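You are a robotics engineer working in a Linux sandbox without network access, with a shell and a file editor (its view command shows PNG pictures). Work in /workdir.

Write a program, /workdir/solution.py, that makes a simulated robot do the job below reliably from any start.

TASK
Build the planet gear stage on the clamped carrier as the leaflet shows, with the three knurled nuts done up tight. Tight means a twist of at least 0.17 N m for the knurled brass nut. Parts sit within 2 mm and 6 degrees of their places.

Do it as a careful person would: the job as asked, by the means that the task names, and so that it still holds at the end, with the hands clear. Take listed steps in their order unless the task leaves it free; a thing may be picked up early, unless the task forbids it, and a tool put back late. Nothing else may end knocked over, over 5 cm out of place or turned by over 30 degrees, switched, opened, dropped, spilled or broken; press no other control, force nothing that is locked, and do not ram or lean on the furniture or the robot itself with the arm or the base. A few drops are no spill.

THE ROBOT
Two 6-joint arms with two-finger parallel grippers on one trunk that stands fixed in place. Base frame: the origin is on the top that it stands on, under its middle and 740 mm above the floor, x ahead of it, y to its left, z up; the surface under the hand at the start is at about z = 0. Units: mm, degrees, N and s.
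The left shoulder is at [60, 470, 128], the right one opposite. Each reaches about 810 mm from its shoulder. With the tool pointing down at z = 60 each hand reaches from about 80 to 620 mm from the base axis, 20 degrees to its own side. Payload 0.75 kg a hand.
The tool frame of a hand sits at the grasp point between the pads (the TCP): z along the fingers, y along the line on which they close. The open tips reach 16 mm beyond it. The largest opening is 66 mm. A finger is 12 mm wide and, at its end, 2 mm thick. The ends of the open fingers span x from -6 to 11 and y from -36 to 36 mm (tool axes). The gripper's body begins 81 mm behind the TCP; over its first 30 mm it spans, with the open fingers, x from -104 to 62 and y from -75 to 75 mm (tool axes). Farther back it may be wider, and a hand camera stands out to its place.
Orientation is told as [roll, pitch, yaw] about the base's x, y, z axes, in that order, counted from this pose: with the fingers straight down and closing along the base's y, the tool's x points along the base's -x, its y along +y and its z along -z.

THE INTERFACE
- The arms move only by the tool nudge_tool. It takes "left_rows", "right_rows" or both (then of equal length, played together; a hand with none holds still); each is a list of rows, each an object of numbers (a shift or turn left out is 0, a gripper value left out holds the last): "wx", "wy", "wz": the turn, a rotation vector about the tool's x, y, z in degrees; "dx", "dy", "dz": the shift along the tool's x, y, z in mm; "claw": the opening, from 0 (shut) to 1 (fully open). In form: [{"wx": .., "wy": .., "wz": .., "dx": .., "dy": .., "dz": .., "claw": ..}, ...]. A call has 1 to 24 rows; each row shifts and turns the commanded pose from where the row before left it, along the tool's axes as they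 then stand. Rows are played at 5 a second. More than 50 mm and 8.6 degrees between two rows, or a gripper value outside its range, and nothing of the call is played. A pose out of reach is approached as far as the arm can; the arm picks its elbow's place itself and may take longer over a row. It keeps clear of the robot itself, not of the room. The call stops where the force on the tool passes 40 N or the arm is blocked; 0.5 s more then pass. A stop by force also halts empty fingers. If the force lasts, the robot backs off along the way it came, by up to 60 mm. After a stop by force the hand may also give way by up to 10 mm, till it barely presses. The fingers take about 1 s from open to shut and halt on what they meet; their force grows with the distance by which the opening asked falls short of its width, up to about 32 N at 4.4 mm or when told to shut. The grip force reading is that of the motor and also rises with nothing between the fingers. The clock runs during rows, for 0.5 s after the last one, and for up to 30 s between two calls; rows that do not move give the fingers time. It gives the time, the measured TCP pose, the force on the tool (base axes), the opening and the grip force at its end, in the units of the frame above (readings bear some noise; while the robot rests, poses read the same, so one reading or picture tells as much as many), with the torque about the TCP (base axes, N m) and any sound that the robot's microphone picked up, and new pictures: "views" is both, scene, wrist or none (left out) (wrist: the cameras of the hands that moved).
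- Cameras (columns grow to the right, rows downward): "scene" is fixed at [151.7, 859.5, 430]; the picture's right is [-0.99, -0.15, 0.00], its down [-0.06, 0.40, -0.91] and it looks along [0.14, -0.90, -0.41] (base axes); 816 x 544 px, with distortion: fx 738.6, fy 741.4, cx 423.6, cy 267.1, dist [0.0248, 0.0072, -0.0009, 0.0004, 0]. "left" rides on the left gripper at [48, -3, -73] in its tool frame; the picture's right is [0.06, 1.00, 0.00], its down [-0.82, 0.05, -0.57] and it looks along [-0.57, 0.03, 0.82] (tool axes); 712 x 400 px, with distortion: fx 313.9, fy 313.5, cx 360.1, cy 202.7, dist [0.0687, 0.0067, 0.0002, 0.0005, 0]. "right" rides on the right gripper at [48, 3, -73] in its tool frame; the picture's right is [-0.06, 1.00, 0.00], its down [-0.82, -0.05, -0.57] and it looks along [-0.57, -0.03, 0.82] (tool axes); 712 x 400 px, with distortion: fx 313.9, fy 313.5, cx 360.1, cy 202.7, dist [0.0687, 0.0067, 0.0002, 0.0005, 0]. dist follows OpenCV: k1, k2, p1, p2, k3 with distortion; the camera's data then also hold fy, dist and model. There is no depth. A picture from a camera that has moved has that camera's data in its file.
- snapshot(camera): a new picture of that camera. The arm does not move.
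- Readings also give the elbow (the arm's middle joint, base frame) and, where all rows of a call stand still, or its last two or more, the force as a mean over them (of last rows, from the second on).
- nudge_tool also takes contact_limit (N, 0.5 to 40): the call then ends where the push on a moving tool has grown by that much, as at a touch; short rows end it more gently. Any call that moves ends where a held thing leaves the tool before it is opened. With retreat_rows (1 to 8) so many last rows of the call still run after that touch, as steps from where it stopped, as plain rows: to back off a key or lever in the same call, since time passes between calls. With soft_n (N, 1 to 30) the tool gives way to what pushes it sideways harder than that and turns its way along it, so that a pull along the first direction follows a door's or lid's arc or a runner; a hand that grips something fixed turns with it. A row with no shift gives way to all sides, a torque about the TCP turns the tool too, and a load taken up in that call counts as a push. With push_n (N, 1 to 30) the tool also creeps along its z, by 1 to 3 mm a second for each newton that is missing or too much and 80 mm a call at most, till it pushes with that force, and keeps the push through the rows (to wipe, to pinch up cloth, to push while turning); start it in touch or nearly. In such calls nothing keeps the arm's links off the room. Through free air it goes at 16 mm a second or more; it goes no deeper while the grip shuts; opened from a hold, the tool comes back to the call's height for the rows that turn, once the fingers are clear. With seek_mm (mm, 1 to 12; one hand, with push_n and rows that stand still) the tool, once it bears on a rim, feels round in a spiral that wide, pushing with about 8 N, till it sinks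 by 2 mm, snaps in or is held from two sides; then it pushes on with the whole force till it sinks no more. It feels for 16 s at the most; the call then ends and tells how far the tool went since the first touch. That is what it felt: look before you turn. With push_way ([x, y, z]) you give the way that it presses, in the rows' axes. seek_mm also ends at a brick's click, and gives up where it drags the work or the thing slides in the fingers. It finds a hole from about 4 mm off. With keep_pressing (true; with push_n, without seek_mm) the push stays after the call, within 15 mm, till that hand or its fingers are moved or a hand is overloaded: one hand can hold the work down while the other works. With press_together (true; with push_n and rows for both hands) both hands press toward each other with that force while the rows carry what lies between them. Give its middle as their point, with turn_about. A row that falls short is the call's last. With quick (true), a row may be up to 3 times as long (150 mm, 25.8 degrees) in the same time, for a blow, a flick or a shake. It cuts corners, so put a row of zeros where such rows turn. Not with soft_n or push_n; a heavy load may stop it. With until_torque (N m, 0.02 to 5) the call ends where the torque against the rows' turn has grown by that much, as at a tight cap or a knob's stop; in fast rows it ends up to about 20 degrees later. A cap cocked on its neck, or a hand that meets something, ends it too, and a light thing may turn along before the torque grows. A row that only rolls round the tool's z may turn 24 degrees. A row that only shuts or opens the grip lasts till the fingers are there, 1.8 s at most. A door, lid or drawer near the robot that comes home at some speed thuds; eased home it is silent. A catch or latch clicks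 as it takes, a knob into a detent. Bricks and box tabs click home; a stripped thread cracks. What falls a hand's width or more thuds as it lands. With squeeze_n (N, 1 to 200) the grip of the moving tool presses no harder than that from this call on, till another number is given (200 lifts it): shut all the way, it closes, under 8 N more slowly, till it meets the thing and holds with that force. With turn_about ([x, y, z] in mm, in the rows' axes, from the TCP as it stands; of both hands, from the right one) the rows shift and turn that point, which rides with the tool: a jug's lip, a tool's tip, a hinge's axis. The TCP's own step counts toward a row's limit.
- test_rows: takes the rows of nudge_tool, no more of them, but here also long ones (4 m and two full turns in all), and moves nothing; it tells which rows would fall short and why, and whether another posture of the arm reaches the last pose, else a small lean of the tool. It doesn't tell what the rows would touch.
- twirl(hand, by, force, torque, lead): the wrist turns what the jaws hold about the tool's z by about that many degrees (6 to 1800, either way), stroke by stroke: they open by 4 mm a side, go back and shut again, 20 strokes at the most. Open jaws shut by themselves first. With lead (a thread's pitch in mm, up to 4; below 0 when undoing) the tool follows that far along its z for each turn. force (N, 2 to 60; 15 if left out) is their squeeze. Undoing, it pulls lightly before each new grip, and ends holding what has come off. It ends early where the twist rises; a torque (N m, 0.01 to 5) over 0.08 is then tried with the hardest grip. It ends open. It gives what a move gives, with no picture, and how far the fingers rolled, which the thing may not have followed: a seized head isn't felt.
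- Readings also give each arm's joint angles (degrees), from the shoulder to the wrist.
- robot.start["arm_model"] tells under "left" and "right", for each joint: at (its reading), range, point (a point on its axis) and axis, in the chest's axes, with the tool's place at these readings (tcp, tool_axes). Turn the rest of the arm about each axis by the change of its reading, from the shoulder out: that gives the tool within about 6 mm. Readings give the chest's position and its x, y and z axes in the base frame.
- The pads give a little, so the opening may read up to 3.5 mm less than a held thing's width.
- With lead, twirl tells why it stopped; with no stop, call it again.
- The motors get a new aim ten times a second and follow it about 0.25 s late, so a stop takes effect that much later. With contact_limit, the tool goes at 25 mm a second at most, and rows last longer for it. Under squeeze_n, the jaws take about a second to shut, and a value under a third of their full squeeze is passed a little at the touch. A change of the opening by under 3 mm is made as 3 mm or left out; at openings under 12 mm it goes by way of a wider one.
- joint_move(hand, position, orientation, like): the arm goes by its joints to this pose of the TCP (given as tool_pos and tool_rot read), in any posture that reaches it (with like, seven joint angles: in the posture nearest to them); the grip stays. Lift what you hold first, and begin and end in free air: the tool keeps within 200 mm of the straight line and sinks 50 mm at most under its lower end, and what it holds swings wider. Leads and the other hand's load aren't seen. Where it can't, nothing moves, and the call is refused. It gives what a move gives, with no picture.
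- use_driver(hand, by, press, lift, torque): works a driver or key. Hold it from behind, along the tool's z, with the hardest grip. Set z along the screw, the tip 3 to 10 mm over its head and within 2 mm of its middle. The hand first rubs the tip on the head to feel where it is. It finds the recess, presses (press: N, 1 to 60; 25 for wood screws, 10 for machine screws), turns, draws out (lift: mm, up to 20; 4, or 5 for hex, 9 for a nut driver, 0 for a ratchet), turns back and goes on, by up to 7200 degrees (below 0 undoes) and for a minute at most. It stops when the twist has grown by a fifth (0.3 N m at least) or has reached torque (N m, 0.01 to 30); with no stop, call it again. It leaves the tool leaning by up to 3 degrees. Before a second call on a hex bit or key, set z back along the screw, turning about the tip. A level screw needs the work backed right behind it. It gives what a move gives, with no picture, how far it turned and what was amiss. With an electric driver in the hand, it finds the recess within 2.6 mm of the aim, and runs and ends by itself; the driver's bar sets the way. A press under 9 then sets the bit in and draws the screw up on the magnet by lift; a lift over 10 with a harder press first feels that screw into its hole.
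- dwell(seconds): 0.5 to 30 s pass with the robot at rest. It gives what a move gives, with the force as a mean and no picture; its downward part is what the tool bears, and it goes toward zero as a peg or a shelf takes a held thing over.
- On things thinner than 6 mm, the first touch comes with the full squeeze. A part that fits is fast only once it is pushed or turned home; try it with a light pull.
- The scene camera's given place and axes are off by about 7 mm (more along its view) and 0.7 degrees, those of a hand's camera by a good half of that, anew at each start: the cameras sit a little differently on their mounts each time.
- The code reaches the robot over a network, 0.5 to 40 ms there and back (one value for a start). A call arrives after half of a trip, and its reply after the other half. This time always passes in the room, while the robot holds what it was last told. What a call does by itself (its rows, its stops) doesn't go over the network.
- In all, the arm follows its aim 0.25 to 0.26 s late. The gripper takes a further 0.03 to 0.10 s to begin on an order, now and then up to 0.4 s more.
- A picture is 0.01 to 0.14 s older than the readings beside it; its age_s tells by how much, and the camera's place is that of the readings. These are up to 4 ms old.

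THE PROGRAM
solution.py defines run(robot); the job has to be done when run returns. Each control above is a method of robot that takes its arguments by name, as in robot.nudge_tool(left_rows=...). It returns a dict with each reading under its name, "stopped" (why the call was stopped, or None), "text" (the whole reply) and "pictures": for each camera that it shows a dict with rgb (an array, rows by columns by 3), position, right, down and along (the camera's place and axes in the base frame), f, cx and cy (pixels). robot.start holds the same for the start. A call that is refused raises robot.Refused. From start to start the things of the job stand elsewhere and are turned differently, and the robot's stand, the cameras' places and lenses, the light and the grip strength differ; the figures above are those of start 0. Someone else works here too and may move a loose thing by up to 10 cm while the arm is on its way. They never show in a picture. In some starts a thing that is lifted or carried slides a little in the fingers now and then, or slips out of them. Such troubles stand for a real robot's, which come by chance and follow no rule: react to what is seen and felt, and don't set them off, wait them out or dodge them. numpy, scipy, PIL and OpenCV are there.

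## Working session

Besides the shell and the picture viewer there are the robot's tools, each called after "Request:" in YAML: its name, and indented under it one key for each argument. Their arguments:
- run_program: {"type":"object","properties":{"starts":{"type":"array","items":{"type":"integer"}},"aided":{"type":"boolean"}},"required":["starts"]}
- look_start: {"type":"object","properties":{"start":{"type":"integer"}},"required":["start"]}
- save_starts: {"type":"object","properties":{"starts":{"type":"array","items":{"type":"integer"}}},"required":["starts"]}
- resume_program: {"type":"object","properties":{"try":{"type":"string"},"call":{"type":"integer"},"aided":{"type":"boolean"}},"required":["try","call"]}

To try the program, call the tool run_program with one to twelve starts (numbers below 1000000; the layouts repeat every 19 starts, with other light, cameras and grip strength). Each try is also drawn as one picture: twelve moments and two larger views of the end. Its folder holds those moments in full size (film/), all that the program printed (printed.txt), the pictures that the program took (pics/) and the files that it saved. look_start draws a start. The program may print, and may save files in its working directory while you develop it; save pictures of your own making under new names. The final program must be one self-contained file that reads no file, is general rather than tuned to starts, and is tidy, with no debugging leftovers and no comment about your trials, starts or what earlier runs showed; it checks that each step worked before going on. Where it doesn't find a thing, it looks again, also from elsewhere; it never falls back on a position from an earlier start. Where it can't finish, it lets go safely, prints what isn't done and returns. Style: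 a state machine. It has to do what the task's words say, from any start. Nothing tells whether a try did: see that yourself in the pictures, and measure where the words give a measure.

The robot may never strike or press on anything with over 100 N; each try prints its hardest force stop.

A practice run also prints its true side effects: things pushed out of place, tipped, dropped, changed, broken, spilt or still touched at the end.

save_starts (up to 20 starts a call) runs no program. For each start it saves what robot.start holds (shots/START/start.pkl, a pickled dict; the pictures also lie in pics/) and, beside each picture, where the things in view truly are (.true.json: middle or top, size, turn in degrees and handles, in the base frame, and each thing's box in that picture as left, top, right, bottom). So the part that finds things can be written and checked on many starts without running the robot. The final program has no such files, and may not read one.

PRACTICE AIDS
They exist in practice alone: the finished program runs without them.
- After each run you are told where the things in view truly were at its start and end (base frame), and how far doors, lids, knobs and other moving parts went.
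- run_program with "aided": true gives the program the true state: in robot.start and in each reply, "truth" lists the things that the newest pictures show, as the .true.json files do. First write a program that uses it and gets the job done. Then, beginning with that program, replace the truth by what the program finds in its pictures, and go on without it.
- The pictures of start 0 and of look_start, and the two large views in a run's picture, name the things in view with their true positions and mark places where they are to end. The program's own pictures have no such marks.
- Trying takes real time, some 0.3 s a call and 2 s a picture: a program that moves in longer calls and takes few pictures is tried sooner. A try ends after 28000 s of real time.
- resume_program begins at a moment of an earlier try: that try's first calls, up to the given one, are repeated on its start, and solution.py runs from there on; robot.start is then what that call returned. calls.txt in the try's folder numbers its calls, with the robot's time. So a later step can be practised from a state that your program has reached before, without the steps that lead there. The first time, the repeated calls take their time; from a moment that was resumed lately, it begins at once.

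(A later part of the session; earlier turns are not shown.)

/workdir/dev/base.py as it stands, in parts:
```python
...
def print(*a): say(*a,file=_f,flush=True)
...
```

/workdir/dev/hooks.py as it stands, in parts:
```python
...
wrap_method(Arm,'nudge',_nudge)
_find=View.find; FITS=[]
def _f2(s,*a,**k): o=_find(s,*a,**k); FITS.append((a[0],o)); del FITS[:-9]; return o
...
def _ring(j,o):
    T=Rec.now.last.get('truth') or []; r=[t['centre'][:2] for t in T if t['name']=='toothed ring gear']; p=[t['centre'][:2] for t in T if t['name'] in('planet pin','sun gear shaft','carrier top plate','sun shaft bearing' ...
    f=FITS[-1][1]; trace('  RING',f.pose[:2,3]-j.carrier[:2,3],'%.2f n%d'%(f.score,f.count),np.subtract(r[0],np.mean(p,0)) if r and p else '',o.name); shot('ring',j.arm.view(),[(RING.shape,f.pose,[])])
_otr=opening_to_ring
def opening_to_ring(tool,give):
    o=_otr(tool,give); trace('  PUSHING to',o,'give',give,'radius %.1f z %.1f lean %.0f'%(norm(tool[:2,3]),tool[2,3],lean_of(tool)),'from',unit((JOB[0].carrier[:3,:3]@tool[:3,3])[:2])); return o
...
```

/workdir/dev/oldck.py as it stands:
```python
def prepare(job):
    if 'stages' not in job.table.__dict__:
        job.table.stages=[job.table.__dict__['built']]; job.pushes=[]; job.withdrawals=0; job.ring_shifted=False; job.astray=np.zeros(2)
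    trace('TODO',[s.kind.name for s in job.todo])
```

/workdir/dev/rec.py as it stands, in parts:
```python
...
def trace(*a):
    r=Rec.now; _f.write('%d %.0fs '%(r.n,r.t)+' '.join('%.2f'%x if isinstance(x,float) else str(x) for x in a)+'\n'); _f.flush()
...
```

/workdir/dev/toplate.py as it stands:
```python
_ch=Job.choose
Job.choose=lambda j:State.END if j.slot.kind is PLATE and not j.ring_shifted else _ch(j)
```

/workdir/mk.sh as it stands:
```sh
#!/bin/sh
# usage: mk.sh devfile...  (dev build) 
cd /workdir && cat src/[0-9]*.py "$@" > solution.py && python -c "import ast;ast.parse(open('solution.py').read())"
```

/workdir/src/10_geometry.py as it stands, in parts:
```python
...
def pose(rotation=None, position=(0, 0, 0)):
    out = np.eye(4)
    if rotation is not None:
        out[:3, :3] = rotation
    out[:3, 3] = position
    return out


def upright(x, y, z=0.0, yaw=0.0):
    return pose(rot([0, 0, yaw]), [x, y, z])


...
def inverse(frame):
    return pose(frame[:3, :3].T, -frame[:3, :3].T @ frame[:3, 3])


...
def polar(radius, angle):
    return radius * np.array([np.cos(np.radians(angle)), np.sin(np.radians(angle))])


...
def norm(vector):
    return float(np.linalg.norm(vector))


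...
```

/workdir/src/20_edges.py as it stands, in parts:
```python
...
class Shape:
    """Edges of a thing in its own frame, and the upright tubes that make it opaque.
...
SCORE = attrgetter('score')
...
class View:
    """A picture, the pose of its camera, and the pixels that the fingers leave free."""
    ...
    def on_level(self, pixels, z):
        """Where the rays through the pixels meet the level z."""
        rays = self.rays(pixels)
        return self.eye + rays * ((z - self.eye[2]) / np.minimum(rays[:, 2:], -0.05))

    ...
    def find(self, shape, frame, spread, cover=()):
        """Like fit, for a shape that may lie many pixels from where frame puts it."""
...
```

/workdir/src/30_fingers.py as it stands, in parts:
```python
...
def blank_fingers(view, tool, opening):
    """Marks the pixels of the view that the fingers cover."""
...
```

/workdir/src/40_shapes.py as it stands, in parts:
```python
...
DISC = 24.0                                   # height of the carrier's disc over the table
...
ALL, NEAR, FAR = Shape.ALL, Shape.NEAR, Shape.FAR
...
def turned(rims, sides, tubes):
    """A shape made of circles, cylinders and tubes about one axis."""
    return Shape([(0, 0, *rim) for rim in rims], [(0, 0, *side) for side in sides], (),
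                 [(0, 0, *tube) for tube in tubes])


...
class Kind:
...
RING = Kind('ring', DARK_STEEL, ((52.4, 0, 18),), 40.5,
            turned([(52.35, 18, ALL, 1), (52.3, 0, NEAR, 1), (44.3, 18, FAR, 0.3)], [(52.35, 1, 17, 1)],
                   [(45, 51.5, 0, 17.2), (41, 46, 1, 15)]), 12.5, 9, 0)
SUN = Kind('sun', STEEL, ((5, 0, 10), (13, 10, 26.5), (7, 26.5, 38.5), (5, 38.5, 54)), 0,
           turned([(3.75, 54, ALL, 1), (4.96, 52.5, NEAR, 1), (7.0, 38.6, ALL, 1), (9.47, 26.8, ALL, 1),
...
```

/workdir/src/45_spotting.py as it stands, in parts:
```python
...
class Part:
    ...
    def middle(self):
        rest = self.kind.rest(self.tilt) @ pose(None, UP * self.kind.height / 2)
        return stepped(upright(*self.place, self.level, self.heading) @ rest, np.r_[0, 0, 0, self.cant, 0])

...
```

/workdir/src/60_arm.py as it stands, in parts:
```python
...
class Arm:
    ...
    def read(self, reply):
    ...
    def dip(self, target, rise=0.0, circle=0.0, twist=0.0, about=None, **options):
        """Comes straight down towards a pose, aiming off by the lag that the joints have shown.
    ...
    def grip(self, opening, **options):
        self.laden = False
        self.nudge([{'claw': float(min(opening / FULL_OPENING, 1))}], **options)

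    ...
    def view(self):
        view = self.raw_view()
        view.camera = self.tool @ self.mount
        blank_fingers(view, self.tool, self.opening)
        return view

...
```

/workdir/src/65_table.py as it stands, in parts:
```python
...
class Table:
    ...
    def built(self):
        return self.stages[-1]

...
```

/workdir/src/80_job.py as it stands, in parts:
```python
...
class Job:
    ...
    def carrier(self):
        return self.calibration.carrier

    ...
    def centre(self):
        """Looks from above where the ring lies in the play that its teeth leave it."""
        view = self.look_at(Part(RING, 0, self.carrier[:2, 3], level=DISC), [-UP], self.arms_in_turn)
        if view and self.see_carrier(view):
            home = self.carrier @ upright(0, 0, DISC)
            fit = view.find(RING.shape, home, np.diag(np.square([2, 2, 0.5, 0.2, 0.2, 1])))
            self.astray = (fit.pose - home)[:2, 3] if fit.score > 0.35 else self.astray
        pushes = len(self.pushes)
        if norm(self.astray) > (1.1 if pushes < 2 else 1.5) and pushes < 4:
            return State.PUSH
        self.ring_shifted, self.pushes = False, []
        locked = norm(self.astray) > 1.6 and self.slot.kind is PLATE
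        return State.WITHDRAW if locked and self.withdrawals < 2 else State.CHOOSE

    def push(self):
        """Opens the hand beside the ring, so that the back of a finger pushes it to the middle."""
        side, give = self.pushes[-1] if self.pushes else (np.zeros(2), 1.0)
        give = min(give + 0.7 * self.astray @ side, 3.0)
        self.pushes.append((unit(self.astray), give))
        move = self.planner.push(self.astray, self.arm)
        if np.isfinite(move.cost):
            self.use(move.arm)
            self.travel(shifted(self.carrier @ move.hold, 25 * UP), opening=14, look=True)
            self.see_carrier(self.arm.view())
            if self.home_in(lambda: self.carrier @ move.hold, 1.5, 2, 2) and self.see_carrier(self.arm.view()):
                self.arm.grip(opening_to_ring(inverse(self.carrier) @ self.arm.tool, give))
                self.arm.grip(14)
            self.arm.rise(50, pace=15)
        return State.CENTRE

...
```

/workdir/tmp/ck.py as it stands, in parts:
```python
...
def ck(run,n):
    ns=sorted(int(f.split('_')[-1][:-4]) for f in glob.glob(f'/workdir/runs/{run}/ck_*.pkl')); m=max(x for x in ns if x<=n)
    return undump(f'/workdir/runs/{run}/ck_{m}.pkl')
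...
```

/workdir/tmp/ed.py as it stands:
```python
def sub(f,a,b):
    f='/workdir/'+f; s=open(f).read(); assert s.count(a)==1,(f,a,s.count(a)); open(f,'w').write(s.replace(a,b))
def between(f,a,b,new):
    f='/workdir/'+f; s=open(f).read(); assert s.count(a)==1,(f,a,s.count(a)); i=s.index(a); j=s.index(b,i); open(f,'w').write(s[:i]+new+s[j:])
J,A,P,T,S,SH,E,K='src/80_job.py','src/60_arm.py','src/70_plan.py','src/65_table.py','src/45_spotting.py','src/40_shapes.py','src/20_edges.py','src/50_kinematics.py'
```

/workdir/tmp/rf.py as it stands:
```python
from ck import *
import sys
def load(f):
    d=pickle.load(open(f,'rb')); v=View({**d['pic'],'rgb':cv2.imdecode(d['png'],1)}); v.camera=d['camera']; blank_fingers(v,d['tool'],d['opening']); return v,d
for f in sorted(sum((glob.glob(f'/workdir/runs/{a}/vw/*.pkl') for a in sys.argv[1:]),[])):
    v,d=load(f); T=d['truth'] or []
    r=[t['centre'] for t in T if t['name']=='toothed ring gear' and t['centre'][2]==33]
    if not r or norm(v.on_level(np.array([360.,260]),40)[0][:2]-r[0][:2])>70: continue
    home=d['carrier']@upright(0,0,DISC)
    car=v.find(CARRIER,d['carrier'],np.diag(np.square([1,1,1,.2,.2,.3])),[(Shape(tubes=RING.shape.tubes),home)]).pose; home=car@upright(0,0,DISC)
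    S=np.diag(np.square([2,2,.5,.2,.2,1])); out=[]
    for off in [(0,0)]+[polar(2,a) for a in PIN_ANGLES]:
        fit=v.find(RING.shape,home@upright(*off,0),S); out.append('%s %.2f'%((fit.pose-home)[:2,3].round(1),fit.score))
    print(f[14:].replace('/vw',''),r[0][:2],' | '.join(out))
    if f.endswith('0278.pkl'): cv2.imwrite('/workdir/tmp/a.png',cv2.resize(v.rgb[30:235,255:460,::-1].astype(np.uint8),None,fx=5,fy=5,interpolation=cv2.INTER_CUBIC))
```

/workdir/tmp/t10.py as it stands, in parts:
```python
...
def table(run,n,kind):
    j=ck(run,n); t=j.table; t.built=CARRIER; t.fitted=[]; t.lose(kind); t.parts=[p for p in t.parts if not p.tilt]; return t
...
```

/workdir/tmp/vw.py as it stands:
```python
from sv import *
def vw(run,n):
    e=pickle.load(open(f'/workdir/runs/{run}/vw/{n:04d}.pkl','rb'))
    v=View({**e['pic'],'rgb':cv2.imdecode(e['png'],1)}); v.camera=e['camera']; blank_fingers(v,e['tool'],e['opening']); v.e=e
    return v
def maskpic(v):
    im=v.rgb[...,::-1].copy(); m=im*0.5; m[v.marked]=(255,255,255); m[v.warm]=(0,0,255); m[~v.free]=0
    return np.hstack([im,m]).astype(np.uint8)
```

```bash
cd /workdir/tmp && cat ck.py; grep -n "def on_level" -A8 ../src/20_edges.py; python - <<'E'
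import pickle
d=pickle.load(open('/workdir/runs/034_start168/vw/0278.pkl','rb')); print([ (t['name'],t['centre']) for t in d['truth'] if 'ring' in t['name']])
E
```

```text
from vw import *
import os
_src=open('/workdir/dev/rec.py').read(); exec(_src[_src.index('class _P(pickle'):].replace("return globals()[p[1]] if p[0]=='c' else Rec.now if p[0]=='r'","return globals()[p[1]] if p[0]=='c' else None if p[0]=='r'"),globals())
def ck(run,n):
    ns=sorted(int(f.split('_')[-1][:-4]) for f in glob.glob(f'/workdir/runs/{run}/ck_*.pkl')); m=max(x for x in ns if x<=n)
    return undump(f'/workdir/runs/{run}/ck_{m}.pkl')
def drops(run):
    import re
    L=open(f'/workdir/runs/{run}/out.txt').read().split('\n'); out=[]
    for l in L:
        m=re.match(r'(\d+) \d+s (DROPPED (\w+)|GAVE UP|RECOV|STATE GRASP)',l)
        if m:
            if out and out[-1][2] is None: out[-1][2]=int(m[1])
            if m[3]: out.append([m[3],int(m[1]),None])
    return out
135:    def on_level(self, pixels, z):
136-        """Where the rays through the pixels meet the level z."""
137-        rays = self.rays(pixels)
138-        return self.eye + rays * ((z - self.eye[2]) / np.minimum(rays[:, 2:], -0.05))
139-
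140-    def shows(self, pixels, border=3):
141-        height, width = self.free.shape
142-        u, v = np.round(pixels).astype(int).T
143-        inside = (u >= border) & (u < width - border) & (v >= border) & (v < height - border)
[('toothed ring gear', [384.0, 27.0, 33.0]), ('sun shaft bearing', [602.0, -268.0, 4.0])]
```

```bash
cd /workdir/tmp && sed -i 's/np.array(\[360.,260\]),40)\[0\]\[:2\]-r\[0\]\[:2\])>70/np.array([[356.,130]]),40)[0][:2]-r[0][:2])>50/' rf.py && python rf.py 034_start168 '033*' '032*' '031*' 2>&1 | tail -50
```

```text
031_start147/0309.pkl [334.0, 73.0] [-1.3 -1.3] 0.60 | [0.7 0.6] 0.54 | [-1.4 -0.5] 0.48 | [-1.4 -1.2] 0.55
031_start147/0318.pkl [334.0, 74.0] [-1.3 -0.1] 0.51 | [0.6 0.7] 0.57 | [-1.2 -0. ] 0.51 | [-1.3 -1.1] 0.58
031_start147/0328.pkl [334.0, 74.0] [-1.3 -0.2] 0.48 | [0.5 0.6] 0.56 | [-1.2 -0. ] 0.50 | [-1.3 -0.3] 0.48
031_start147/0337.pkl [334.0, 74.0] [-1.1 -0. ] 0.50 | [0.7 0.7] 0.56 | [-1.1  0. ] 0.50 | [-1.2 -1.1] 0.58
031_start147/0346.pkl [334.0, 74.0] [-1. -0.] 0.51 | [0.7 0.7] 0.56 | [-1.  0.] 0.51 | [-1.  -1.1] 0.58
032_start162/0254.pkl [335.0, -25.0] [ 0.1 -0.5] 0.66 | [-0.  -0.5] 0.71 | [-0.6  0.6] 0.66 | [-0.  -0.6] 0.71
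032_start164/0261.pkl [286.0, -74.0] [0.8 0.1] 0.64 | [0.8 0.1] 0.65 | [0.8 0.3] 0.65 | [0.8 0.1] 0.64
032_start165/0274.pkl [334.0, -26.0] [-1.6 -0.6] 0.73 | [ 0.3 -0.2] 0.56 | [-1.6 -0.6] 0.73 | [-1.6 -0.6] 0.73
032_start165/0284.pkl [334.0, -25.0] [-1.1 -0.3] 0.74 | [ 0.5 -0.2] 0.61 | [-1.1 -0.3] 0.74 | [-1.1 -0.3] 0.74
032_start167/0248.pkl [284.0, 24.0] [-1.   0.3] 0.61 | [-0.8 -0.9] 0.66 | [-1.   0.3] 0.61 | [-0.9 -0.9] 0.66
032_start167/0261.pkl [284.0, 25.0] [-0.8  0.6] 0.68 | [-0.7  0.6] 0.65 | [-0.8  0.6] 0.67 | [-0.8  0.6] 0.68
033_start152/0245.pkl [336.0, -25.0] [0.7 0.1] 0.60 | [ 0.7 -0. ] 0.61 | [0.7 0.1] 0.60 | [ 0.6 -0. ] 0.61
033_start168/0227.pkl [384.0, 27.0] [-1.4  1.8] 0.64 | [0.8 0.4] 0.50 | [-1.4  1.9] 0.63 | [-1.5  1.8] 0.64
033_start168/0240.pkl [384.0, 27.0] [-1.2  1.5] 0.65 | [-1.   1.7] 0.62 | [-1.2  1.5] 0.65 | [-1.2  1.4] 0.64
033_start168/0251.pkl [384.0, 27.0] [-1.1  1.6] 0.64 | [-1.1  1.6] 0.65 | [-1.1  1.6] 0.65 | [-1.1  1.5] 0.63
033_start168/0261.pkl [384.0, 27.0] [-0.9  1.6] 0.65 | [-0.8  1.8] 0.64 | [-0.9  1.6] 0.65 | [-0.9  1.6] 0.65
033_start168/0273.pkl [384.0, 27.0] [-0.8  1.6] 0.65 | [-0.7  1.8] 0.64 | [-0.8  1.6] 0.65 | [-0.8  1.6] 0.65
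033_start169/0238.pkl [285.0, 25.0] [-0.8  0.6] 0.60 | [-0.8  0.6] 0.60 | [-0.8  0.6] 0.59 | [-0.8  0.5] 0.60
033_start170/0294.pkl [385.0, -76.0] [-0.2 -0.7] 0.64 | [-0.1 -0.7] 0.63 | [-0.6  0.4] 0.61 | [-0.2 -0.7] 0.64
034_start168/0192.pkl [384.0, 27.0] [-1.4  1.6] 0.64 | [-1.4  1.6] 0.64 | [-1.4  1.6] 0.65 | [-1.4  1.6] 0.64
034_start168/0201.pkl [384.0, 27.0] [-1.1  1.6] 0.64 | [-0.9  1.8] 0.62 | [-1.1  1.6] 0.64 | [-1.1  1.6] 0.64
034_start168/0211.pkl [384.0, 27.0] [-1.1  1.5] 0.62 | [-0.9  1.8] 0.63 | [-1.1  1.6] 0.63 | [-1.1  1.5] 0.63
034_start168/0221.pkl [384.0, 27.0] [-1.   1.6] 0.65 | [-0.9  1.7] 0.65 | [-1.   1.6] 0.65 | [-1.   1.6] 0.65
034_start168/0232.pkl [384.0, 27.0] [-0.9  1.5] 0.64 | [-0.9  1.5] 0.64 | [-0.9  1.5] 0.64 | [-0.9  1.5] 0.64
034_start168/0246.pkl [384.0, 27.0] [-1.   1.6] 0.64 | [-1.   1.6] 0.64 | [-1.   1.6] 0.64 | [-1.   1.6] 0.64
034_start168/0257.pkl [384.0, 27.0] [-0.9  1.6] 0.64 | [-0.8  1.8] 0.64 | [-0.9  1.6] 0.63 | [-0.9  1.6] 0.63
034_start168/0268.pkl [384.0, 27.0] [-1.   1.6] 0.66 | [-0.8  1.8] 0.65 | [-1.   1.6] 0.66 | [-1.   1.5] 0.65
034_start168/0278.pkl [384.0, 27.0] [-0.1  0.9] 0.51 | [-0.1  0.9] 0.51 | [-0.1  1. ] 0.51 | [-0.6 -0. ] 0.54
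034_start168/0298.pkl [384.0, 27.0] [-1.1  1.6] 0.65 | [1.  0.4] 0.52 | [-1.1  1.6] 0.65 | [-1.1  1.5] 0.65
034_start168/0308.pkl [384.0, 27.0] [-0.8  1.3] 0.64 | [-0.7  1.4] 0.65 | [-0.8  1.3] 0.64 | [-0.8  1.3] 0.64
034_start168/0321.pkl [385.0, 26.0] [-0.4  1.2] 0.59 | [0.9 0.3] 0.53 | [-0.4  1.2] 0.60 | [-0.4  0.7] 0.53
```

View /workdir/tmp/a.png

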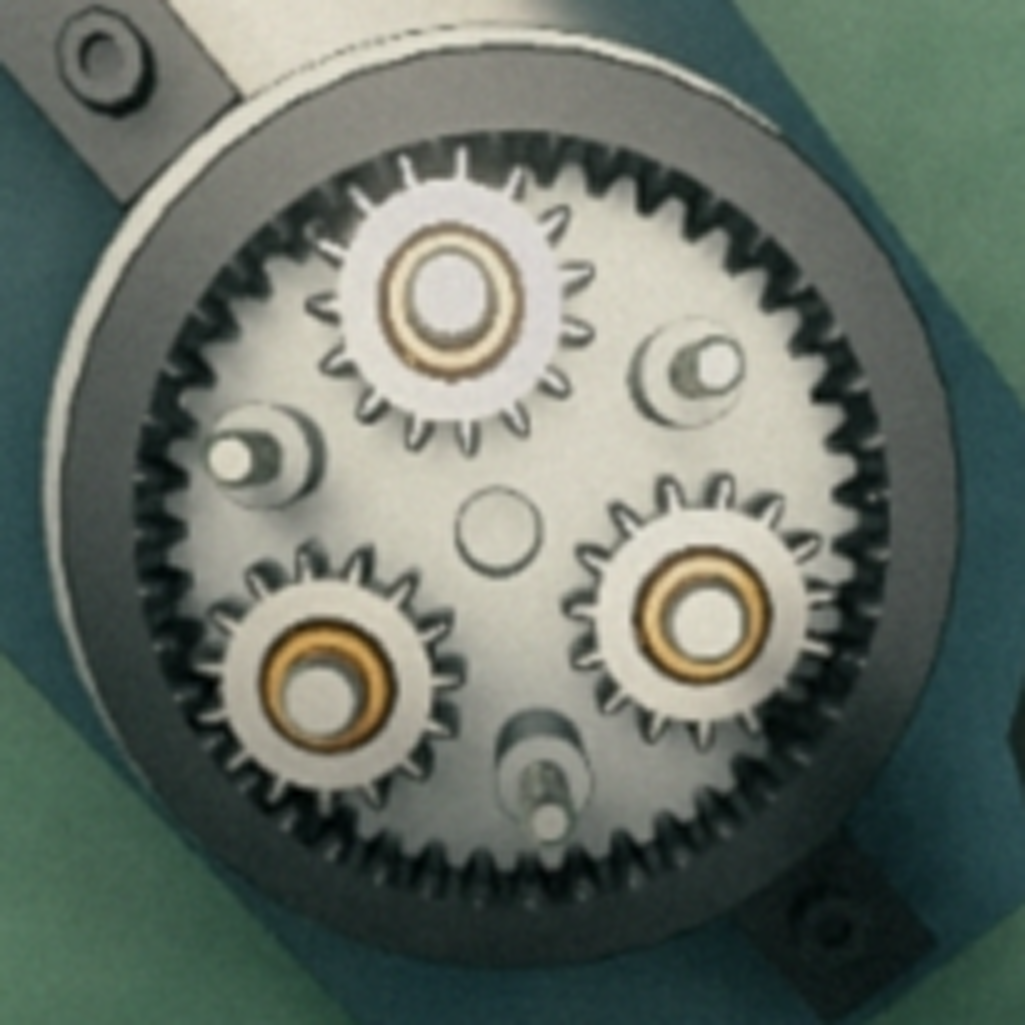

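```bash
cd /workdir && sed -n 1,260p src/20_edges.py
```

```text
# ---------------------------------------------------------------- pictures and edge fitting

class Shape:
    """Edges of a thing in its own frame, and the upright tubes that make it opaque.

    rims: (x, y, radius, z, arc, weight), where arc says which half shows as an edge.
    sides: (x, y, radius, z0, z1, weight), the outlines of upright cylinders.
    lines: (from, to, facing, weight), seen only from the side that facing points to.
    tubes: (x, y, inner radius, outer radius, z0, z1).
    """

    ALL, NEAR, FAR = 0, 1, -1

    def __init__(self, rims=(), sides=(), lines=(), tubes=()):
        self.rims, self.sides, self.lines = list(rims), list(sides), list(lines)
        self.tubes = np.array(list(tubes), float).reshape(-1, 6)

    def moved(self, x, y, z, yaw=0.0):
        frame = upright(x, y, z, yaw)

        def xy(item):
            return tuple(apply(frame, [item[0], item[1], 0])[:2])

        return Shape([(*xy(r), r[2], r[3] + z, *r[4:]) for r in self.rims],
                     [(*xy(s), s[2], s[3] + z, s[4] + z, s[5]) for s in self.sides],
                     [(apply(frame, a), apply(frame, b), frame[:3, :3] @ n, w) for a, b, n, w in self.lines],
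                     [(*xy(t), t[2], t[3], t[4] + z, t[5] + z) for t in self.tubes])

    def __add__(self, other):
        return Shape(self.rims + other.rims, self.sides + other.sides, self.lines + other.lines,
                     np.vstack([self.tubes, other.tubes]))

    def samples(self, eye, spacing):
        """Points, tangents and weights along the edges, for a camera at eye."""
        out = []
        for x, y, radius, z, arc, weight in self.rims:
            angles = np.linspace(0, 2 * np.pi, max(12, int(6.3 * radius / spacing)), endpoint=False)
            outward = np.c_[np.cos(angles), np.sin(angles), 0 * angles]
            if arc:
                outward = outward[arc * outward[:, :2] @ unit(eye[:2] - (x, y)) > -0.1]
            out.append((outward * radius + (x, y, z), np.cross(UP, outward), weight))
        lines = [(a, b, weight) for a, b, facing, weight in self.lines if np.dot(facing, eye - a) >= 0]
        for x, y, radius, z0, z1, weight in self.sides:
            away = eye[:2] - (x, y)
            if norm(away) > 1.2 * radius:
                half = np.degrees(np.arccos(radius / norm(away)))
                for sign in (-1, 1):
                    foot = polar(radius, bearing_of(away) + sign * half) + (x, y)
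                    lines.append(((*foot, z0), (*foot, z1), weight))
        for a, b, weight in lines:
            along = np.subtract(b, a)
            count = max(2, int(norm(along) / spacing))
            shares = (np.arange(count)[:, None] + 0.5) / count
            out.append((a + shares * along, np.tile(unit(along), (count, 1)), weight))
        return (np.vstack([o[0] for o in out]), np.vstack([o[1] for o in out]),
                np.concatenate([np.full(len(o[0]), float(o[2])) for o in out]))

    def hides(self, points, eye, margin=-0.25):
        """Which of the points lie behind a tube, grown by margin, for a camera at eye."""
        hidden = np.zeros(len(points), bool)
        ray = eye - points
        rise = np.where(abs(ray[:, 2]) < 1e-6, 1e-6, ray[:, 2])
        flat = (ray[:, :2] ** 2).sum(1) + 1e-9
        for x, y, inner, outer, z0, z1 in self.tubes:
            a, b = (z0 - margin - points[:, 2]) / rise, (z1 + margin - points[:, 2]) / rise
            enter, leave = np.maximum(np.minimum(a, b), 0), np.minimum(np.maximum(a, b), 1)
            start = points[:, :2] - (x, y)
            closest = np.clip(-(start * ray[:, :2]).sum(1) / flat, enter, leave)
            near, first, last = (np.linalg.norm(start + t[:, None] * ray[:, :2], axis=1)
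                                 for t in (closest, enter, leave))
            hidden |= (leave > enter) & (near < outer + margin) & (np.maximum(first, last) > inner - margin)
        return hidden

    def gap(self, points):
        """How near each point comes to a tube."""
        gap = np.full(points.shape[:-1], np.inf)
        for x, y, inner, outer, z0, z1 in self.tubes:
            radius = np.hypot(points[..., 0] - x, points[..., 1] - y)
            aside = np.maximum(radius - outer, inner - radius) if inner else radius - outer
            over = np.maximum(points[..., 2] - z1, z0 - points[..., 2])
            gap = np.minimum(gap, np.hypot(aside.clip(0), over.clip(0)) + np.minimum(np.maximum(aside, over), 0))
        return gap


SCORE = attrgetter('score')


@dataclass
class Fit:
    pose: np.ndarray
    score: float          # share of the visible edge points that lie on an edge of the picture
    count: int            # number of visible edge points
    info: np.ndarray      # what the edges alone tell about a step of the pose


class View:
    """A picture, the pose of its camera, and the pixels that the fingers leave free."""

    def __init__(self, picture):
        self.rgb = picture['rgb'].astype(np.float32)
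        self.focal = np.array([picture['f'], picture.get('fy', picture['f'])])
        self.centre = np.array([picture['cx'], picture['cy']])
        self.dist = np.array(picture.get('dist', np.zeros(5)), float)
        axes = np.array([picture['right'], picture['down'], picture['along']]).T
        self.camera = pose(Rotation.from_matrix(axes).as_matrix(), picture['position'])
        self.free = np.ones(self.rgb.shape[:2], bool)
        self.smooth = cv2.GaussianBlur(self.rgb, (0, 0), 0.7)

    @property
    def eye(self):
        return self.camera[:3, 3]

    def without(self, mask):
        """The same view with fewer free pixels."""
        view = copy(self)
        view.tint, view.free = self.tint, self.free & ~mask
        return view

    def project(self, points):
        local = apply(inverse(self.camera), points)
        flat = local[..., :2] / np.maximum(local[..., 2:], 1.0)
        x, y = flat[..., 0], flat[..., 1]
        r2 = np.minimum(x * x + y * y, 4.0)
        k1, k2, p1, p2, k3 = self.dist
        gain = 1 + r2 * (k1 + r2 * (k2 + r2 * k3))
        bent = np.stack([x * gain + 2 * p1 * x * y + p2 * (r2 + 2 * x * x),
                         y * gain + 2 * p2 * x * y + p1 * (r2 + 2 * y * y)], -1)
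        return bent * self.focal + self.centre

    def rays(self, pixels):
        lens = np.array([[self.focal[0], 0, self.centre[0]], [0, self.focal[1], self.centre[1]], [0, 0, 1]])
        flat = cv2.undistortPoints(np.array(pixels, float).reshape(-1, 1, 2), lens, self.dist).reshape(-1, 2)
        return np.c_[flat, np.ones(len(flat))] @ self.camera[:3, :3].T

    def on_level(self, pixels, z):
        """Where the rays through the pixels meet the level z."""
        rays = self.rays(pixels)
        return self.eye + rays * ((z - self.eye[2]) / np.minimum(rays[:, 2:], -0.05))

    def shows(self, pixels, border=3):
        height, width = self.free.shape
        u, v = np.round(pixels).astype(int).T
        inside = (u >= border) & (u < width - border) & (v >= border) & (v < height - border)
        return inside & self.free[np.clip(v, 0, height - 1), np.clip(u, 0, width - 1)]

    def edges(self, shape, frame, cover=(), pitch=3.0):
        """The shape's visible edge points, their tangents and weights, about pitch pixels apart.

        cover lists the (shape, pose) pairs of other things that may be in the way.
        """
        eye = apply(inverse(frame), self.eye)
        points, tangents, weights = shape.samples(eye, pitch * norm(eye) / self.focal[0])
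        world = apply(frame, points)
        keep = self.shows(self.project(world))
        keep[keep] = ~shape.hides(points[keep], eye)
        for other, other_frame in cover:
            back = inverse(other_frame)
            keep[keep] = ~other.hides(apply(back, world[keep]), apply(back, self.eye), 0.7)
        return points[keep], tangents[keep], weights[keep]

    def normals(self, frame, points, tangents):
        """The pixels of edge points and the edges' normals there."""
        pixels = self.project(apply(frame, points))
        along = unit(self.project(apply(frame, points + 0.1 * tangents)) - pixels)
        return pixels, along[:, ::-1] * (1, -1)

    def nearest_edges(self, pixels, normals, reach):
        """Offset along each normal to the likeliest edge within reach, and that edge's contrast."""
        offsets = np.arange(-np.ceil(reach) - 1, np.ceil(reach) + 1.1, 0.5)
        grid = (pixels[:, None] + offsets[:, None] * normals[:, None]).astype(np.float32)
        aside = (0.8 * normals[:, None, ::-1] * (1, -1)).astype(np.float32)
        profile = sum(cv2.remap(self.smooth, grid + side * aside, None, cv2.INTER_CUBIC,
                                borderMode=cv2.BORDER_REPLICATE) for side in (-1, 1)) / 2
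        slope = np.linalg.norm(profile[:, 2:] - profile[:, :-2], axis=2)
        before, here, after = slope[:, :-2], slope[:, 1:-1], slope[:, 2:]
        contrast = here / (profile[:, 2:-2].mean(2) + 40)
        merit = np.sqrt(contrast) * np.exp(-(offsets[2:-2] / reach) ** 2) * (here >= before) * (here > after)
        at = np.arange(len(pixels)), merit.argmax(1)
        fine = 0.25 * (before[at] - after[at]) / np.minimum(before[at] - 2 * here[at] + after[at], -1e-6)
        return offsets[2:-2][at[1]] + np.clip(fine, -0.25, 0.25), contrast[at] * (merit[at] > 0)

    def match(self, frame, points, tangents, weights, reach):
        """Offsets to the picture's edges, their robust weights, and their rates of change with a step."""
        pixels, normals = self.normals(frame, points, tangents)
        offsets, contrast = self.nearest_edges(pixels, normals, reach)
        trust = weights * np.clip(contrast / 0.08 - 0.25, 0, 1) / (1 + (offsets / (0.4 * reach)) ** 2) ** 2
        world = apply(frame, points)
        shift = np.stack([((self.project(world + 0.1 * axis) - pixels) * normals).sum(1) * 10
                          for axis in np.eye(3)], 1)
        return offsets, trust, np.c_[shift, np.radians(np.cross(world - frame[:3, 3], shift))]

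    def fit(self, shape, frame, spread, cover=(), reaches=(4, 3, 2, 1.5, 1.5), prior=None):
        """Pose of the shape that lays its edges on the picture's, starting at frame.

        spread gives how far the pose may lie from the prior (frame, if left out): six standard
        deviations or their covariance.
        """
        prior = frame if prior is None else prior
        spread = np.asarray(spread, float)
        stiffness = np.linalg.inv(spread if spread.ndim == 2 else np.diag(spread ** 2))
        for reach in reaches:
            points, tangents, weights = self.edges(shape, frame, cover)
            if len(points) < 8:
                return Fit(frame, 0.0, len(points), np.zeros((6, 6)))
            for _ in range(2):
                offsets, trust, rates = self.match(frame, points, tangents, weights, reach)
                weighted = rates.T * trust * (1.5 / reach) ** 2
                info = weighted @ rates
                pull = weighted @ offsets + stiffness @ step_between(frame, prior)
                frame = stepped(frame, np.linalg.solve(info + stiffness, pull))
        return Fit(frame, float(trust.sum() / weights.sum()), len(points), info)

    def find(self, shape, frame, spread, cover=()):
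        """Like fit, for a shape that may lie many pixels from where frame puts it."""
        sight = unit(frame[:3, 3] - self.eye)
        deep = np.sqrt(sight @ spread[:3, :3] @ sight)
        radius = 2 + 3 * np.sqrt(np.linalg.eigvalsh(spread[:3, :3])[-1])
        starts = [self.search(shape, shifted(frame, depth * sight), radius, cover)
                  for depth in ((-1.3 * deep, 0, 1.3 * deep) if deep > 4 else (0,))]
        if abs(self.project(starts[0][:3, 3]) - self.project(frame[:3, 3])).max() > 2:
            starts.append(frame)
        reaches = (9, 7, 5, 4, 3, 2, 2) if radius > 12 else (5, 3, 2, 2)
        return max((self.fit(shape, start, spread, cover, reaches, frame) for start in starts), key=SCORE)

    def search(self, shape, frame, radius, cover=()):
        """The frame, shifted across the line of sight by up to radius mm to where its edges fit best."""
        points, tangents, weights = self.edges(shape, frame, cover, pitch=4.0)
        if len(points) < 8:
            return frame
        middle = apply(frame, points.mean(0))
        depth = (middle - self.eye) @ self.camera[:3, 2]
        span = int(np.ceil(radius * self.focal[0] / depth))
        pixels, normals = self.normals(frame, points, tangents)
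        ways = np.round(bearing_of(normals.T) / 22.5).astype(int) % 8
        maps = np.pad(self.edge_maps, ((0, 0), (span, span), (span, span)), constant_values=0.15)
        votes = np.zeros((2 * span + 1, 2 * span + 1), np.float32)
        for (u, v), way, weight in zip(np.round(pixels).astype(int), ways, weights):
            votes += weight * maps[way, v:v + 2 * span + 1, u:u + 2 * span + 1]
        best = np.array(np.unravel_index(votes.argmax(), votes.shape))[::-1] - span
        return shifted(frame, self.eye + depth * self.rays(self.project(middle) + best)[0] - middle)

    @cached_property
    def edge_maps(self):
        """For eight directions, how clearly each pixel lies on an edge across that direction."""
        image = cv2.GaussianBlur(self.rgb, (0, 0), 1.2)
        light = image.mean(2, keepdims=True) + 40
        gx, gy = (cv2.Sobel(image, -1, *order, scale=0.125) / light for order in ((1, 0), (0, 1)))
        xx, xy, yy = (gx * gx).sum(2), (gx * gy).sum(2), (gy * gy).sum(2)
        total = xx + yy + 1e-9
        strength = np.clip(np.sqrt(total) / 0.08 - 0.15, 0, 1)
        maps = []
        for way in range(8):
            c, s = polar(1, 22.5 * way).astype(np.float32)
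            maps.append(np.where(self.free, strength * ((c * c * xx + 2 * c * s * xy + s * s * yy) / total) ** 3, 0.15))
        return np.array(maps, np.float32)

    @cached_property
    def cast(self):
        """Redness, blueness and brightness (logarithms), each counted from that of the green table."""
        logs = np.log(cv2.GaussianBlur(self.rgb, (0, 0), 1.0) + 4)
```

```bash
cd /workdir/tmp && cat > rf.py <<'E'
from ck import *
import sys
def load(f):
    d=pickle.load(open(f,'rb')); v=View({**d['pic'],'rgb':cv2.imdecode(d['png'],1)}); v.camera=d['camera']; blank_fingers(v,d['tool'],d['opening']); return v,d
SH=[turned([(52.35,18,ALL,1),(r,18,ALL,w)],[],[]) for r,w in ((44.3,1),(44.3,2.5))]+[turned([(44.3,18,ALL,1)],[],[])]
for f in sorted(sum((glob.glob(f'/workdir/runs/{a}/vw/*.pkl') for a in sys.argv[1:]),[])):
    v,d=load(f); T=d['truth'] or []
    r=[t['centre'] for t in T if t['name']=='toothed ring gear' and t['centre'][2]==33]
    if not r or norm(v.on_level(np.array([[356.,130]]),40)[0][:2]-r[0][:2])>50: continue
    run=f.split('/')[3]; n=int(f[-8:-4])
    j=ck(run,n); built=j.table.__dict__.get('built') or j.table.built
    car=v.find(built,d['carrier'],np.diag(np.square([1,1,1,.2,.2,.3]))).pose; home=car@upright(0,0,DISC)
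    cover=[(Shape(tubes=[t for t in built.tubes if t[3]<42]),car)]
    S=np.diag(np.square([2,2,.5,.2,.2,1])); out=[]
    for sh in [RING.shape]+SH:
        fits=[v.fit(sh,home@upright(*off,0),S,cover,(3,2,2,1.5),home) for off in [(0,0)]+[polar(1.7,a) for a in range(0,360,60)]]
        fit=max(fits,key=SCORE); other=max([x.score for x in fits if norm(x.pose[:2,3]-fit.pose[:2,3])>.6]+[0])
        out.append('%5.1f %5.1f %.2f/%.2f'%(*(fit.pose-home)[:2,3],fit.score,other))
    print(f[14:].replace('/vw','').replace('start',''),r[0][:2],' | '.join(out))
E
python rf.py 034_start168 '033*' '032*' '031*' '02[4-7]*' 2>&1 | tail -70
```

```text
024_143/0309.pkl [334.0, -26.0]  -0.8  -1.0 0.68/0.42 |  -1.0  -0.9 0.62/0.16 |  -1.2  -0.8 0.68/0.17 |  -1.3  -0.7 0.79/0.24
025_143/0575.pkl [334.0, -24.0]  -0.8   1.1 0.72/0.45 |  -0.8   1.2 0.59/0.30 |  -0.9   1.2 0.63/0.23 |  -0.9   1.2 0.77/0.18
025_143/0585.pkl [334.0, -24.0]  -0.9   1.0 0.66/0.43 |  -0.8   1.0 0.55/0.31 |  -0.9   1.1 0.59/0.23 |  -0.9   1.1 0.72/0.18
026_143/0575.pkl [334.0, -24.0]  -0.9   1.1 0.67/0.43 |  -0.8   1.1 0.58/0.32 |  -0.9   1.2 0.63/0.22 |  -1.0   1.2 0.77/0.20
026_143/0584.pkl [334.0, -24.0]  -0.8   0.5 0.67/0.51 |  -0.8   0.6 0.58/0.34 |  -0.8   0.6 0.62/0.24 |  -0.8   0.6 0.73/0.20
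026_143/0593.pkl [334.0, -24.0]  -0.8   0.5 0.69/0.54 |  -0.8   0.6 0.59/0.37 |  -0.8   0.6 0.62/0.27 |  -0.8   0.6 0.75/0.17
026_143/0602.pkl [334.0, -25.0]  -0.8   0.5 0.68/0.51 |  -0.7   0.6 0.57/0.36 |  -0.8   0.6 0.62/0.25 |  -0.8   0.6 0.77/0.19
026_143/0611.pkl [334.0, -25.0]  -0.7   0.5 0.64/0.51 |  -0.7   0.6 0.56/0.35 |  -0.8   0.6 0.60/0.25 |  -0.8   0.6 0.74/0.21
026_143/0620.pkl [334.0, -25.0]  -0.8   0.3 0.67/0.55 |  -0.7   0.4 0.57/0.38 |  -0.7   0.4 0.61/0.24 |  -0.8   0.4 0.75/0.17
026_143/0629.pkl [334.0, -25.0]  -0.7   0.3 0.65/0.53 |  -0.6   0.4 0.57/0.37 |  -0.7   0.5 0.63/0.27 |  -0.8   0.5 0.76/0.20
026_143/0638.pkl [334.0, -25.0]  -0.7   0.3 0.67/0.51 |  -0.7   0.4 0.56/0.34 |  -0.7   0.5 0.62/0.23 |  -0.8   0.5 0.77/0.17
026_143/0647.pkl [334.0, -25.0]  -0.7   0.3 0.64/0.54 |  -0.6   0.4 0.55/0.37 |  -0.7   0.5 0.60/0.24 |  -0.8   0.5 0.74/0.18
026_143/0656.pkl [334.0, -25.0]  -0.6   0.3 0.65/0.56 |  -0.6   0.4 0.57/0.37 |  -0.7   0.5 0.61/0.26 |  -0.7   0.5 0.74/0.16
026_143/0665.pkl [334.0, -25.0]  -0.7   0.3 0.63/0.55 |  -0.6   0.4 0.54/0.37 |  -0.7   0.5 0.58/0.23 |  -0.7   0.5 0.71/0.21
027_145/0256.pkl [285.0, -75.0]   0.5  -0.0 0.66/0.48 |   0.5  -0.0 0.60/0.41 |   0.3   0.4 0.57/0.24 |   0.2   0.5 0.63/0.19
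027_145/0279.pkl [285.0, -75.0]   0.2   0.8 0.51/0.46 |   0.1   0.7 0.47/0.33 |   0.2   0.8 0.52/0.26 |   0.2   0.8 0.58/0.17
031_147/0309.pkl [334.0, 73.0]  -1.2  -1.6 0.56/0.46 |  -1.1  -1.6 0.55/0.31 |  -1.2  -1.6 0.57/0.21 |  -1.3  -1.7 0.62/0.14
031_147/0318.pkl [334.0, 74.0]  -1.1  -1.3 0.53/0.48 |  -1.0  -1.2 0.54/0.37 |  -1.1  -1.3 0.57/0.20 |  -1.1  -1.4 0.57/0.16
031_147/0328.pkl [334.0, 74.0]  -1.1  -1.3 0.51/0.49 |  -1.0  -1.2 0.53/0.32 |  -1.0  -1.2 0.56/0.23 |  -1.1  -1.3 0.58/0.15
031_147/0337.pkl [334.0, 74.0]  -1.1  -1.2 0.52/0.48 |  -1.0  -1.1 0.55/0.36 |  -1.0  -1.2 0.59/0.23 |  -1.1  -1.3 0.61/0.13
031_147/0346.pkl [334.0, 74.0]  -0.9  -1.2 0.52/0.49 |  -0.9  -1.1 0.54/0.33 |  -0.9  -1.2 0.57/0.21 |  -1.0  -1.2 0.61/0.15
032_162/0254.pkl [335.0, -25.0]   0.1   0.0 0.63/0.57 |   0.1   0.1 0.56/0.42 |   0.1   0.1 0.60/0.34 |   0.2   0.0 0.68/0.17
032_164/0261.pkl [286.0, -74.0]   0.8   0.6 0.59/0.39 |   0.9   0.6 0.56/0.29 |   1.0   0.7 0.62/0.26 |   1.0   0.7 0.75/0.19
032_165/0274.pkl [334.0, -26.0]  -1.1  -0.8 0.66/0.47 |  -1.1  -0.7 0.57/0.33 |  -1.1  -0.7 0.58/0.26 |  -1.2  -0.7 0.71/0.20
032_165/0284.pkl [334.0, -25.0]  -0.8  -0.5 0.68/0.51 |  -0.8  -0.4 0.60/0.33 |  -0.8  -0.4 0.64/0.24 |  -0.9  -0.4 0.75/0.20
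032_167/0248.pkl [284.0, 24.0]  -0.8  -0.7 0.60/0.52 |  -0.7  -0.6 0.54/0.37 |  -0.7  -0.6 0.55/0.29 |  -0.7  -0.6 0.47/0.14
032_167/0261.pkl [284.0, 25.0]  -0.8   0.6 0.59/0.52 |  -0.3  -0.1 0.55/0.44 |  -0.4  -0.1 0.61/0.37 |  -0.3  -0.1 0.54/0.00
033_152/0245.pkl [336.0, -25.0]   0.7   0.6 0.54/0.43 |   0.8   0.7 0.45/0.32 |   0.8   0.8 0.49/0.26 |   0.9   0.7 0.57/0.17
033_168/0227.pkl [384.0, 27.0]  -1.2   1.9 0.59/0.45 |  -1.2   1.9 0.49/0.32 |  -1.2   1.8 0.52/0.25 |  -1.3   1.9 0.58/0.17
033_168/0240.pkl [384.0, 27.0]  -1.2   1.9 0.57/0.46 |  -1.2   1.9 0.48/0.33 |  -1.3   1.9 0.53/0.27 |  -1.3   2.0 0.65/0.17
033_168/0251.pkl [384.0, 27.0]  -1.3   2.1 0.56/0.44 |  -1.3   2.1 0.48/0.32 |  -1.3   2.1 0.53/0.25 |  -1.4   2.1 0.65/0.17
033_168/0261.pkl [384.0, 27.0]  -1.3   2.1 0.59/0.43 |  -1.3   2.0 0.50/0.31 |  -1.3   2.1 0.55/0.24 |  -1.4   2.1 0.66/0.18
033_168/0273.pkl [384.0, 27.0]  -1.2   2.0 0.59/0.45 |  -1.2   2.0 0.48/0.32 |  -1.3   2.0 0.52/0.25 |  -1.3   2.1 0.62/0.16
033_169/0238.pkl [285.0, 25.0]  -0.8   0.9 0.53/0.45 |  -0.0   0.2 0.42/0.40 |   0.0   0.4 0.54/0.34 |   0.2   0.5 0.45/0.21
033_170/0294.pkl [385.0, -76.0]   0.1   0.1 0.54/0.48 |   0.1   0.1 0.56/0.36 |   0.1   0.1 0.62/0.00 |   0.2   0.0 0.72/0.00
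034_168/0192.pkl [384.0, 27.0]  -1.3   1.7 0.57/0.47 |  -1.3   1.7 0.47/0.35 |  -1.3   1.7 0.52/0.27 |  -1.3   1.7 0.54/0.25
034_168/0201.pkl [384.0, 27.0]  -1.0   1.7 0.58/0.48 |  -1.1   1.7 0.46/0.35 |  -1.1   1.7 0.51/0.27 |  -1.1   1.8 0.50/0.18
034_168/0211.pkl [384.0, 27.0]  -1.1   1.6 0.56/0.47 |  -1.1   1.6 0.47/0.35 |  -1.1   1.6 0.50/0.27 |  -1.2   1.7 0.53/0.17
034_168/0221.pkl [384.0, 27.0]  -1.0   1.6 0.59/0.45 |  -1.0   1.6 0.47/0.33 |  -1.0   1.6 0.50/0.25 |  -1.1   1.6 0.50/0.15
034_168/0232.pkl [384.0, 27.0]  -1.0   1.7 0.57/0.47 |  -1.0   1.7 0.48/0.34 |  -1.0   1.7 0.52/0.26 |  -1.1   1.7 0.56/0.17
034_168/0246.pkl [384.0, 27.0]  -0.9   1.8 0.58/0.45 |  -0.9   1.7 0.47/0.33 |  -1.0   1.8 0.50/0.27 |  -1.0   1.8 0.49/0.24
034_168/0257.pkl [384.0, 27.0]  -1.0   1.6 0.59/0.44 |  -1.0   1.6 0.47/0.34 |  -1.0   1.5 0.52/0.26 |  -1.1   1.6 0.56/0.16
034_168/0268.pkl [384.0, 27.0]  -1.0   1.7 0.60/0.45 |  -1.0   1.7 0.46/0.32 |  -1.1   1.6 0.50/0.25 |  -1.1   1.7 0.56/0.24
034_168/0278.pkl [384.0, 27.0]  -1.2   1.4 0.64/0.46 |  -1.0   1.4 0.45/0.35 |  -0.9   1.3 0.50/0.24 |  -0.8   1.5 0.46/0.14
034_168/0298.pkl [384.0, 27.0]  -1.0   1.5 0.58/0.47 |  -1.0   1.5 0.46/0.34 |  -1.1   1.5 0.50/0.25 |  -1.1   1.5 0.53/0.17
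034_168/0308.pkl [384.0, 27.0]  -0.6   1.2 0.58/0.49 |  -0.6   1.2 0.47/0.35 |  -0.7   1.2 0.50/0.27 |  -0.7   1.2 0.51/0.16
034_168/0321.pkl [385.0, 26.0]  -0.3   1.3 0.55/0.48 |  -0.3   1.2 0.46/0.34 |  -0.4   1.1 0.51/0.26 |  -0.4   1.2 0.52/0.18
```

```bash
cd /workdir/tmp && cat > e11.py <<'E'
from ed import *
sub(J,"""            home = self.carrier @ upright(0, 0, DISC)
            fit = view.find(RING.shape, home, np.diag(np.square([2, 2, 0.5, 0.2, 0.2, 1])))
            self.astray = (fit.pose - home)[:2, 3] if fit.score > 0.35 else self.astray
""","""            home, cover = self.carrier @ upright(0, 0, DISC), [(self.table.built, self.carrier)]
            starts = [home] + [home @ upright(*polar(1.7, angle), 0) for angle in range(0, 360, 60)]
            fit = max((view.fit(RING_TOP, start, [2, 2, 0.5, 0.2, 0.2, 1], cover, (3, 2, 2, 1.5), home) for start in starts),
                      key=SCORE)
            self.astray = (fit.pose - home)[:2, 3] if fit.score > 0.3 else self.astray
""")
sub(SH,"""SUN = Kind('sun',""","""RING_TOP = turned([(52.35, 18, ALL, 1), (44.3, 18, ALL, 2.5)], [], [])
SUN = Kind('sun',""")
sub(J,'''        """Opens the hand beside the ring, so that the back of a finger pushes it to the middle."""
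''','''        """Opens the hand beside the ring, so that the back of a finger pushes it to the middle.

        The finger also rolls the ring to and fro, since teeth may stand tip to tip.
        """
''')
sub(J,"""                self.arm.grip(opening_to_ring(inverse(self.carrier) @ self.arm.tool, give))
""","""                beside = self.arm.tool
                self.arm.grip(opening_to_ring(inverse(self.carrier) @ beside, give))
                self.arm.dip(beside, twist=7, about=self.carrier[:3, 3])
""")
E
python e11.py; cd ..; sed -i "s/^_find=View.find; FITS=\[\]/_find=View.find; FITS=[]/" dev/hooks.py && python - <<'E'
s=open('/workdir/dev/hooks.py').read()
a=s.index("    f=FITS[-1][1]; trace('  RING'"); b=s.index("\n",a)
s=s[:a]+"    trace('  RING',j.astray,np.subtract(r[0],np.mean(p,0)) if r and p else '',[t['yaw'] for t in T if t['name'] in('toothed ring gear','planet gear')],o.name)"+s[b:]
open('/workdir/dev/hooks.py','w').write(s)
E
./mk.sh dev/rec.py dev/hooks.py dev/oldck.py dev/toplate.py && python -c "import solution" && cd tmp && sed -e 's/cover=\[(Shape(tubes=\[t for t in built.tubes if t\[3\]<42\]),car)\]/cover=[(built,car)]/; s/for sh in \[RING.shape\]+SH/for sh in SH[1:2]/' rf.py > rf2.py && python rf2.py '033*' '032*' '031*' 034 | cut -c1-80
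```

```text
031_147/0309.pkl [334.0, 73.0]  -1.4  -1.9 0.50/0.33
031_147/0318.pkl [334.0, 74.0]  -1.3  -1.6 0.47/0.38
031_147/0328.pkl [334.0, 74.0]  -1.3  -1.6 0.50/0.39
031_147/0337.pkl [334.0, 74.0]  -1.3  -1.5 0.51/0.40
031_147/0346.pkl [334.0, 74.0]  -1.1  -1.5 0.49/0.39
032_162/0254.pkl [335.0, -25.0]   0.3   0.0 0.75/0.34
032_164/0261.pkl [286.0, -74.0]   1.1   0.7 0.70/0.42
032_165/0274.pkl [334.0, -26.0]  -1.4  -0.9 0.67/0.48
032_165/0284.pkl [334.0, -25.0]  -1.1  -0.5 0.67/0.41
032_167/0248.pkl [284.0, 24.0]  -1.0  -0.9 0.48/0.28
032_167/0261.pkl [284.0, 25.0]  -1.0   0.4 0.49/0.48
033_152/0245.pkl [336.0, -25.0]   1.0   0.9 0.61/0.28
033_168/0227.pkl [384.0, 27.0]  -1.4   2.1 0.64/0.41
033_168/0240.pkl [384.0, 27.0]  -1.4   2.2 0.68/0.27
033_168/0251.pkl [384.0, 27.0]  -1.4   2.3 0.65/0.36
033_168/0261.pkl [384.0, 27.0]  -1.4   2.3 0.66/0.35
033_168/0273.pkl [384.0, 27.0]  -1.4   2.3 0.68/0.33
033_169/0238.pkl [285.0, 25.0]   0.0   0.7 0.61/0.55
033_170/0294.pkl [385.0, -76.0]   0.2   0.1 0.74/0.35
```

Request:
resume_program:
  try: "033_start168"
  call: 190
  aided: true

```text
start 168: the program ran to its end; ended at 850 s after 150 calls; force stops 0; side effects: none; picture: runs/035_start168/film.png
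truly, at the start (base frame, mm): planet pin middle [553.0, 289.0, 20.0], turned 0.0 degrees; flanged bronze bush middle [361.0, 217.0, 10.0], turned -89.0 degrees; planet gear middle [297.0, 63.0, 8.0], turned -170.0 degrees; planet pin middle [195.0, 109.0, 20.0], turned -74.0 degrees; flanged bronze bush middle [364.0, 286.0, 10.0], turned 69.0 degrees; planet gear middle [537.0, 78.0, 8.0], turned -113.0 degrees; planet pin middle [253.0, -63.0, 20.0], turned 114.0 degrees; flanged bronze bush middle [102.0, 237.0, 10.0], turned 172.0 degrees; planet gear middle [146.0, 108.0, 8.0], turned 72.0 degrees; toothed ring gear middle [388.0, -202.0, 9.0], turned -84.0 degrees; sun gear shaft middle [298.0, -25.0, 27.0], turned -135.0 degrees; carrier top plate middle [529.0, -134.0, 9.0], turned -175.0 degrees; sun shaft bearing middle [602.0, -268.0, 4.0], turned 32.0 degrees; knurled brass nut middle [174.0, -265.0, 11.0], turned -123.0 degrees; knurled brass nut middle [364.0, -95.0, 11.0], turned -59.0 degrees; knurled brass nut middle [427.0, -100.0, 11.0], turned -39.0 degrees
truly, at the end (base frame, mm): planet pin middle [371.0, 2.0, 32.0], turned 146.0 degrees; flanged bronze bush middle [412.0, 25.0, 34.0], turned -175.0 degrees; planet gear middle [412.0, 25.0, 34.0], turned 129.0 degrees; planet pin middle [372.0, 48.0, 32.0], turned 57.0 degrees; flanged bronze bush middle [372.0, 48.0, 34.0], turned 76.0 degrees; planet gear middle [371.0, 2.0, 34.0], turned -132.0 degrees; planet pin middle [412.0, 25.0, 32.0], turned -168.0 degrees; flanged bronze bush middle [371.0, 2.0, 34.0], turned -68.0 degrees; planet gear middle [372.0, 48.0, 34.0], turned 105.0 degrees; toothed ring gear middle [385.0, 25.0, 33.0], turned 93.0 degrees; sun gear shaft middle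 [385.0, 25.0, 41.0], turned -15.0 degrees; carrier top plate middle [529.0, -134.0, 9.0], turned -175.0 degrees; sun shaft bearing middle [602.0, -268.0, 4.0], turned 32.0 degrees; knurled brass nut middle [174.0, -265.0, 11.0], turned -123.0 degrees; knurled brass nut middle [364.0, -95.0, 11.0], turned -59.0 degrees; knurled brass nut middle [427.0, -100.0, 11.0], turned -39.0 degrees
Not done: plate, bearing, nut, nut, nut. Stopped at the plate, as None.
446 850
```

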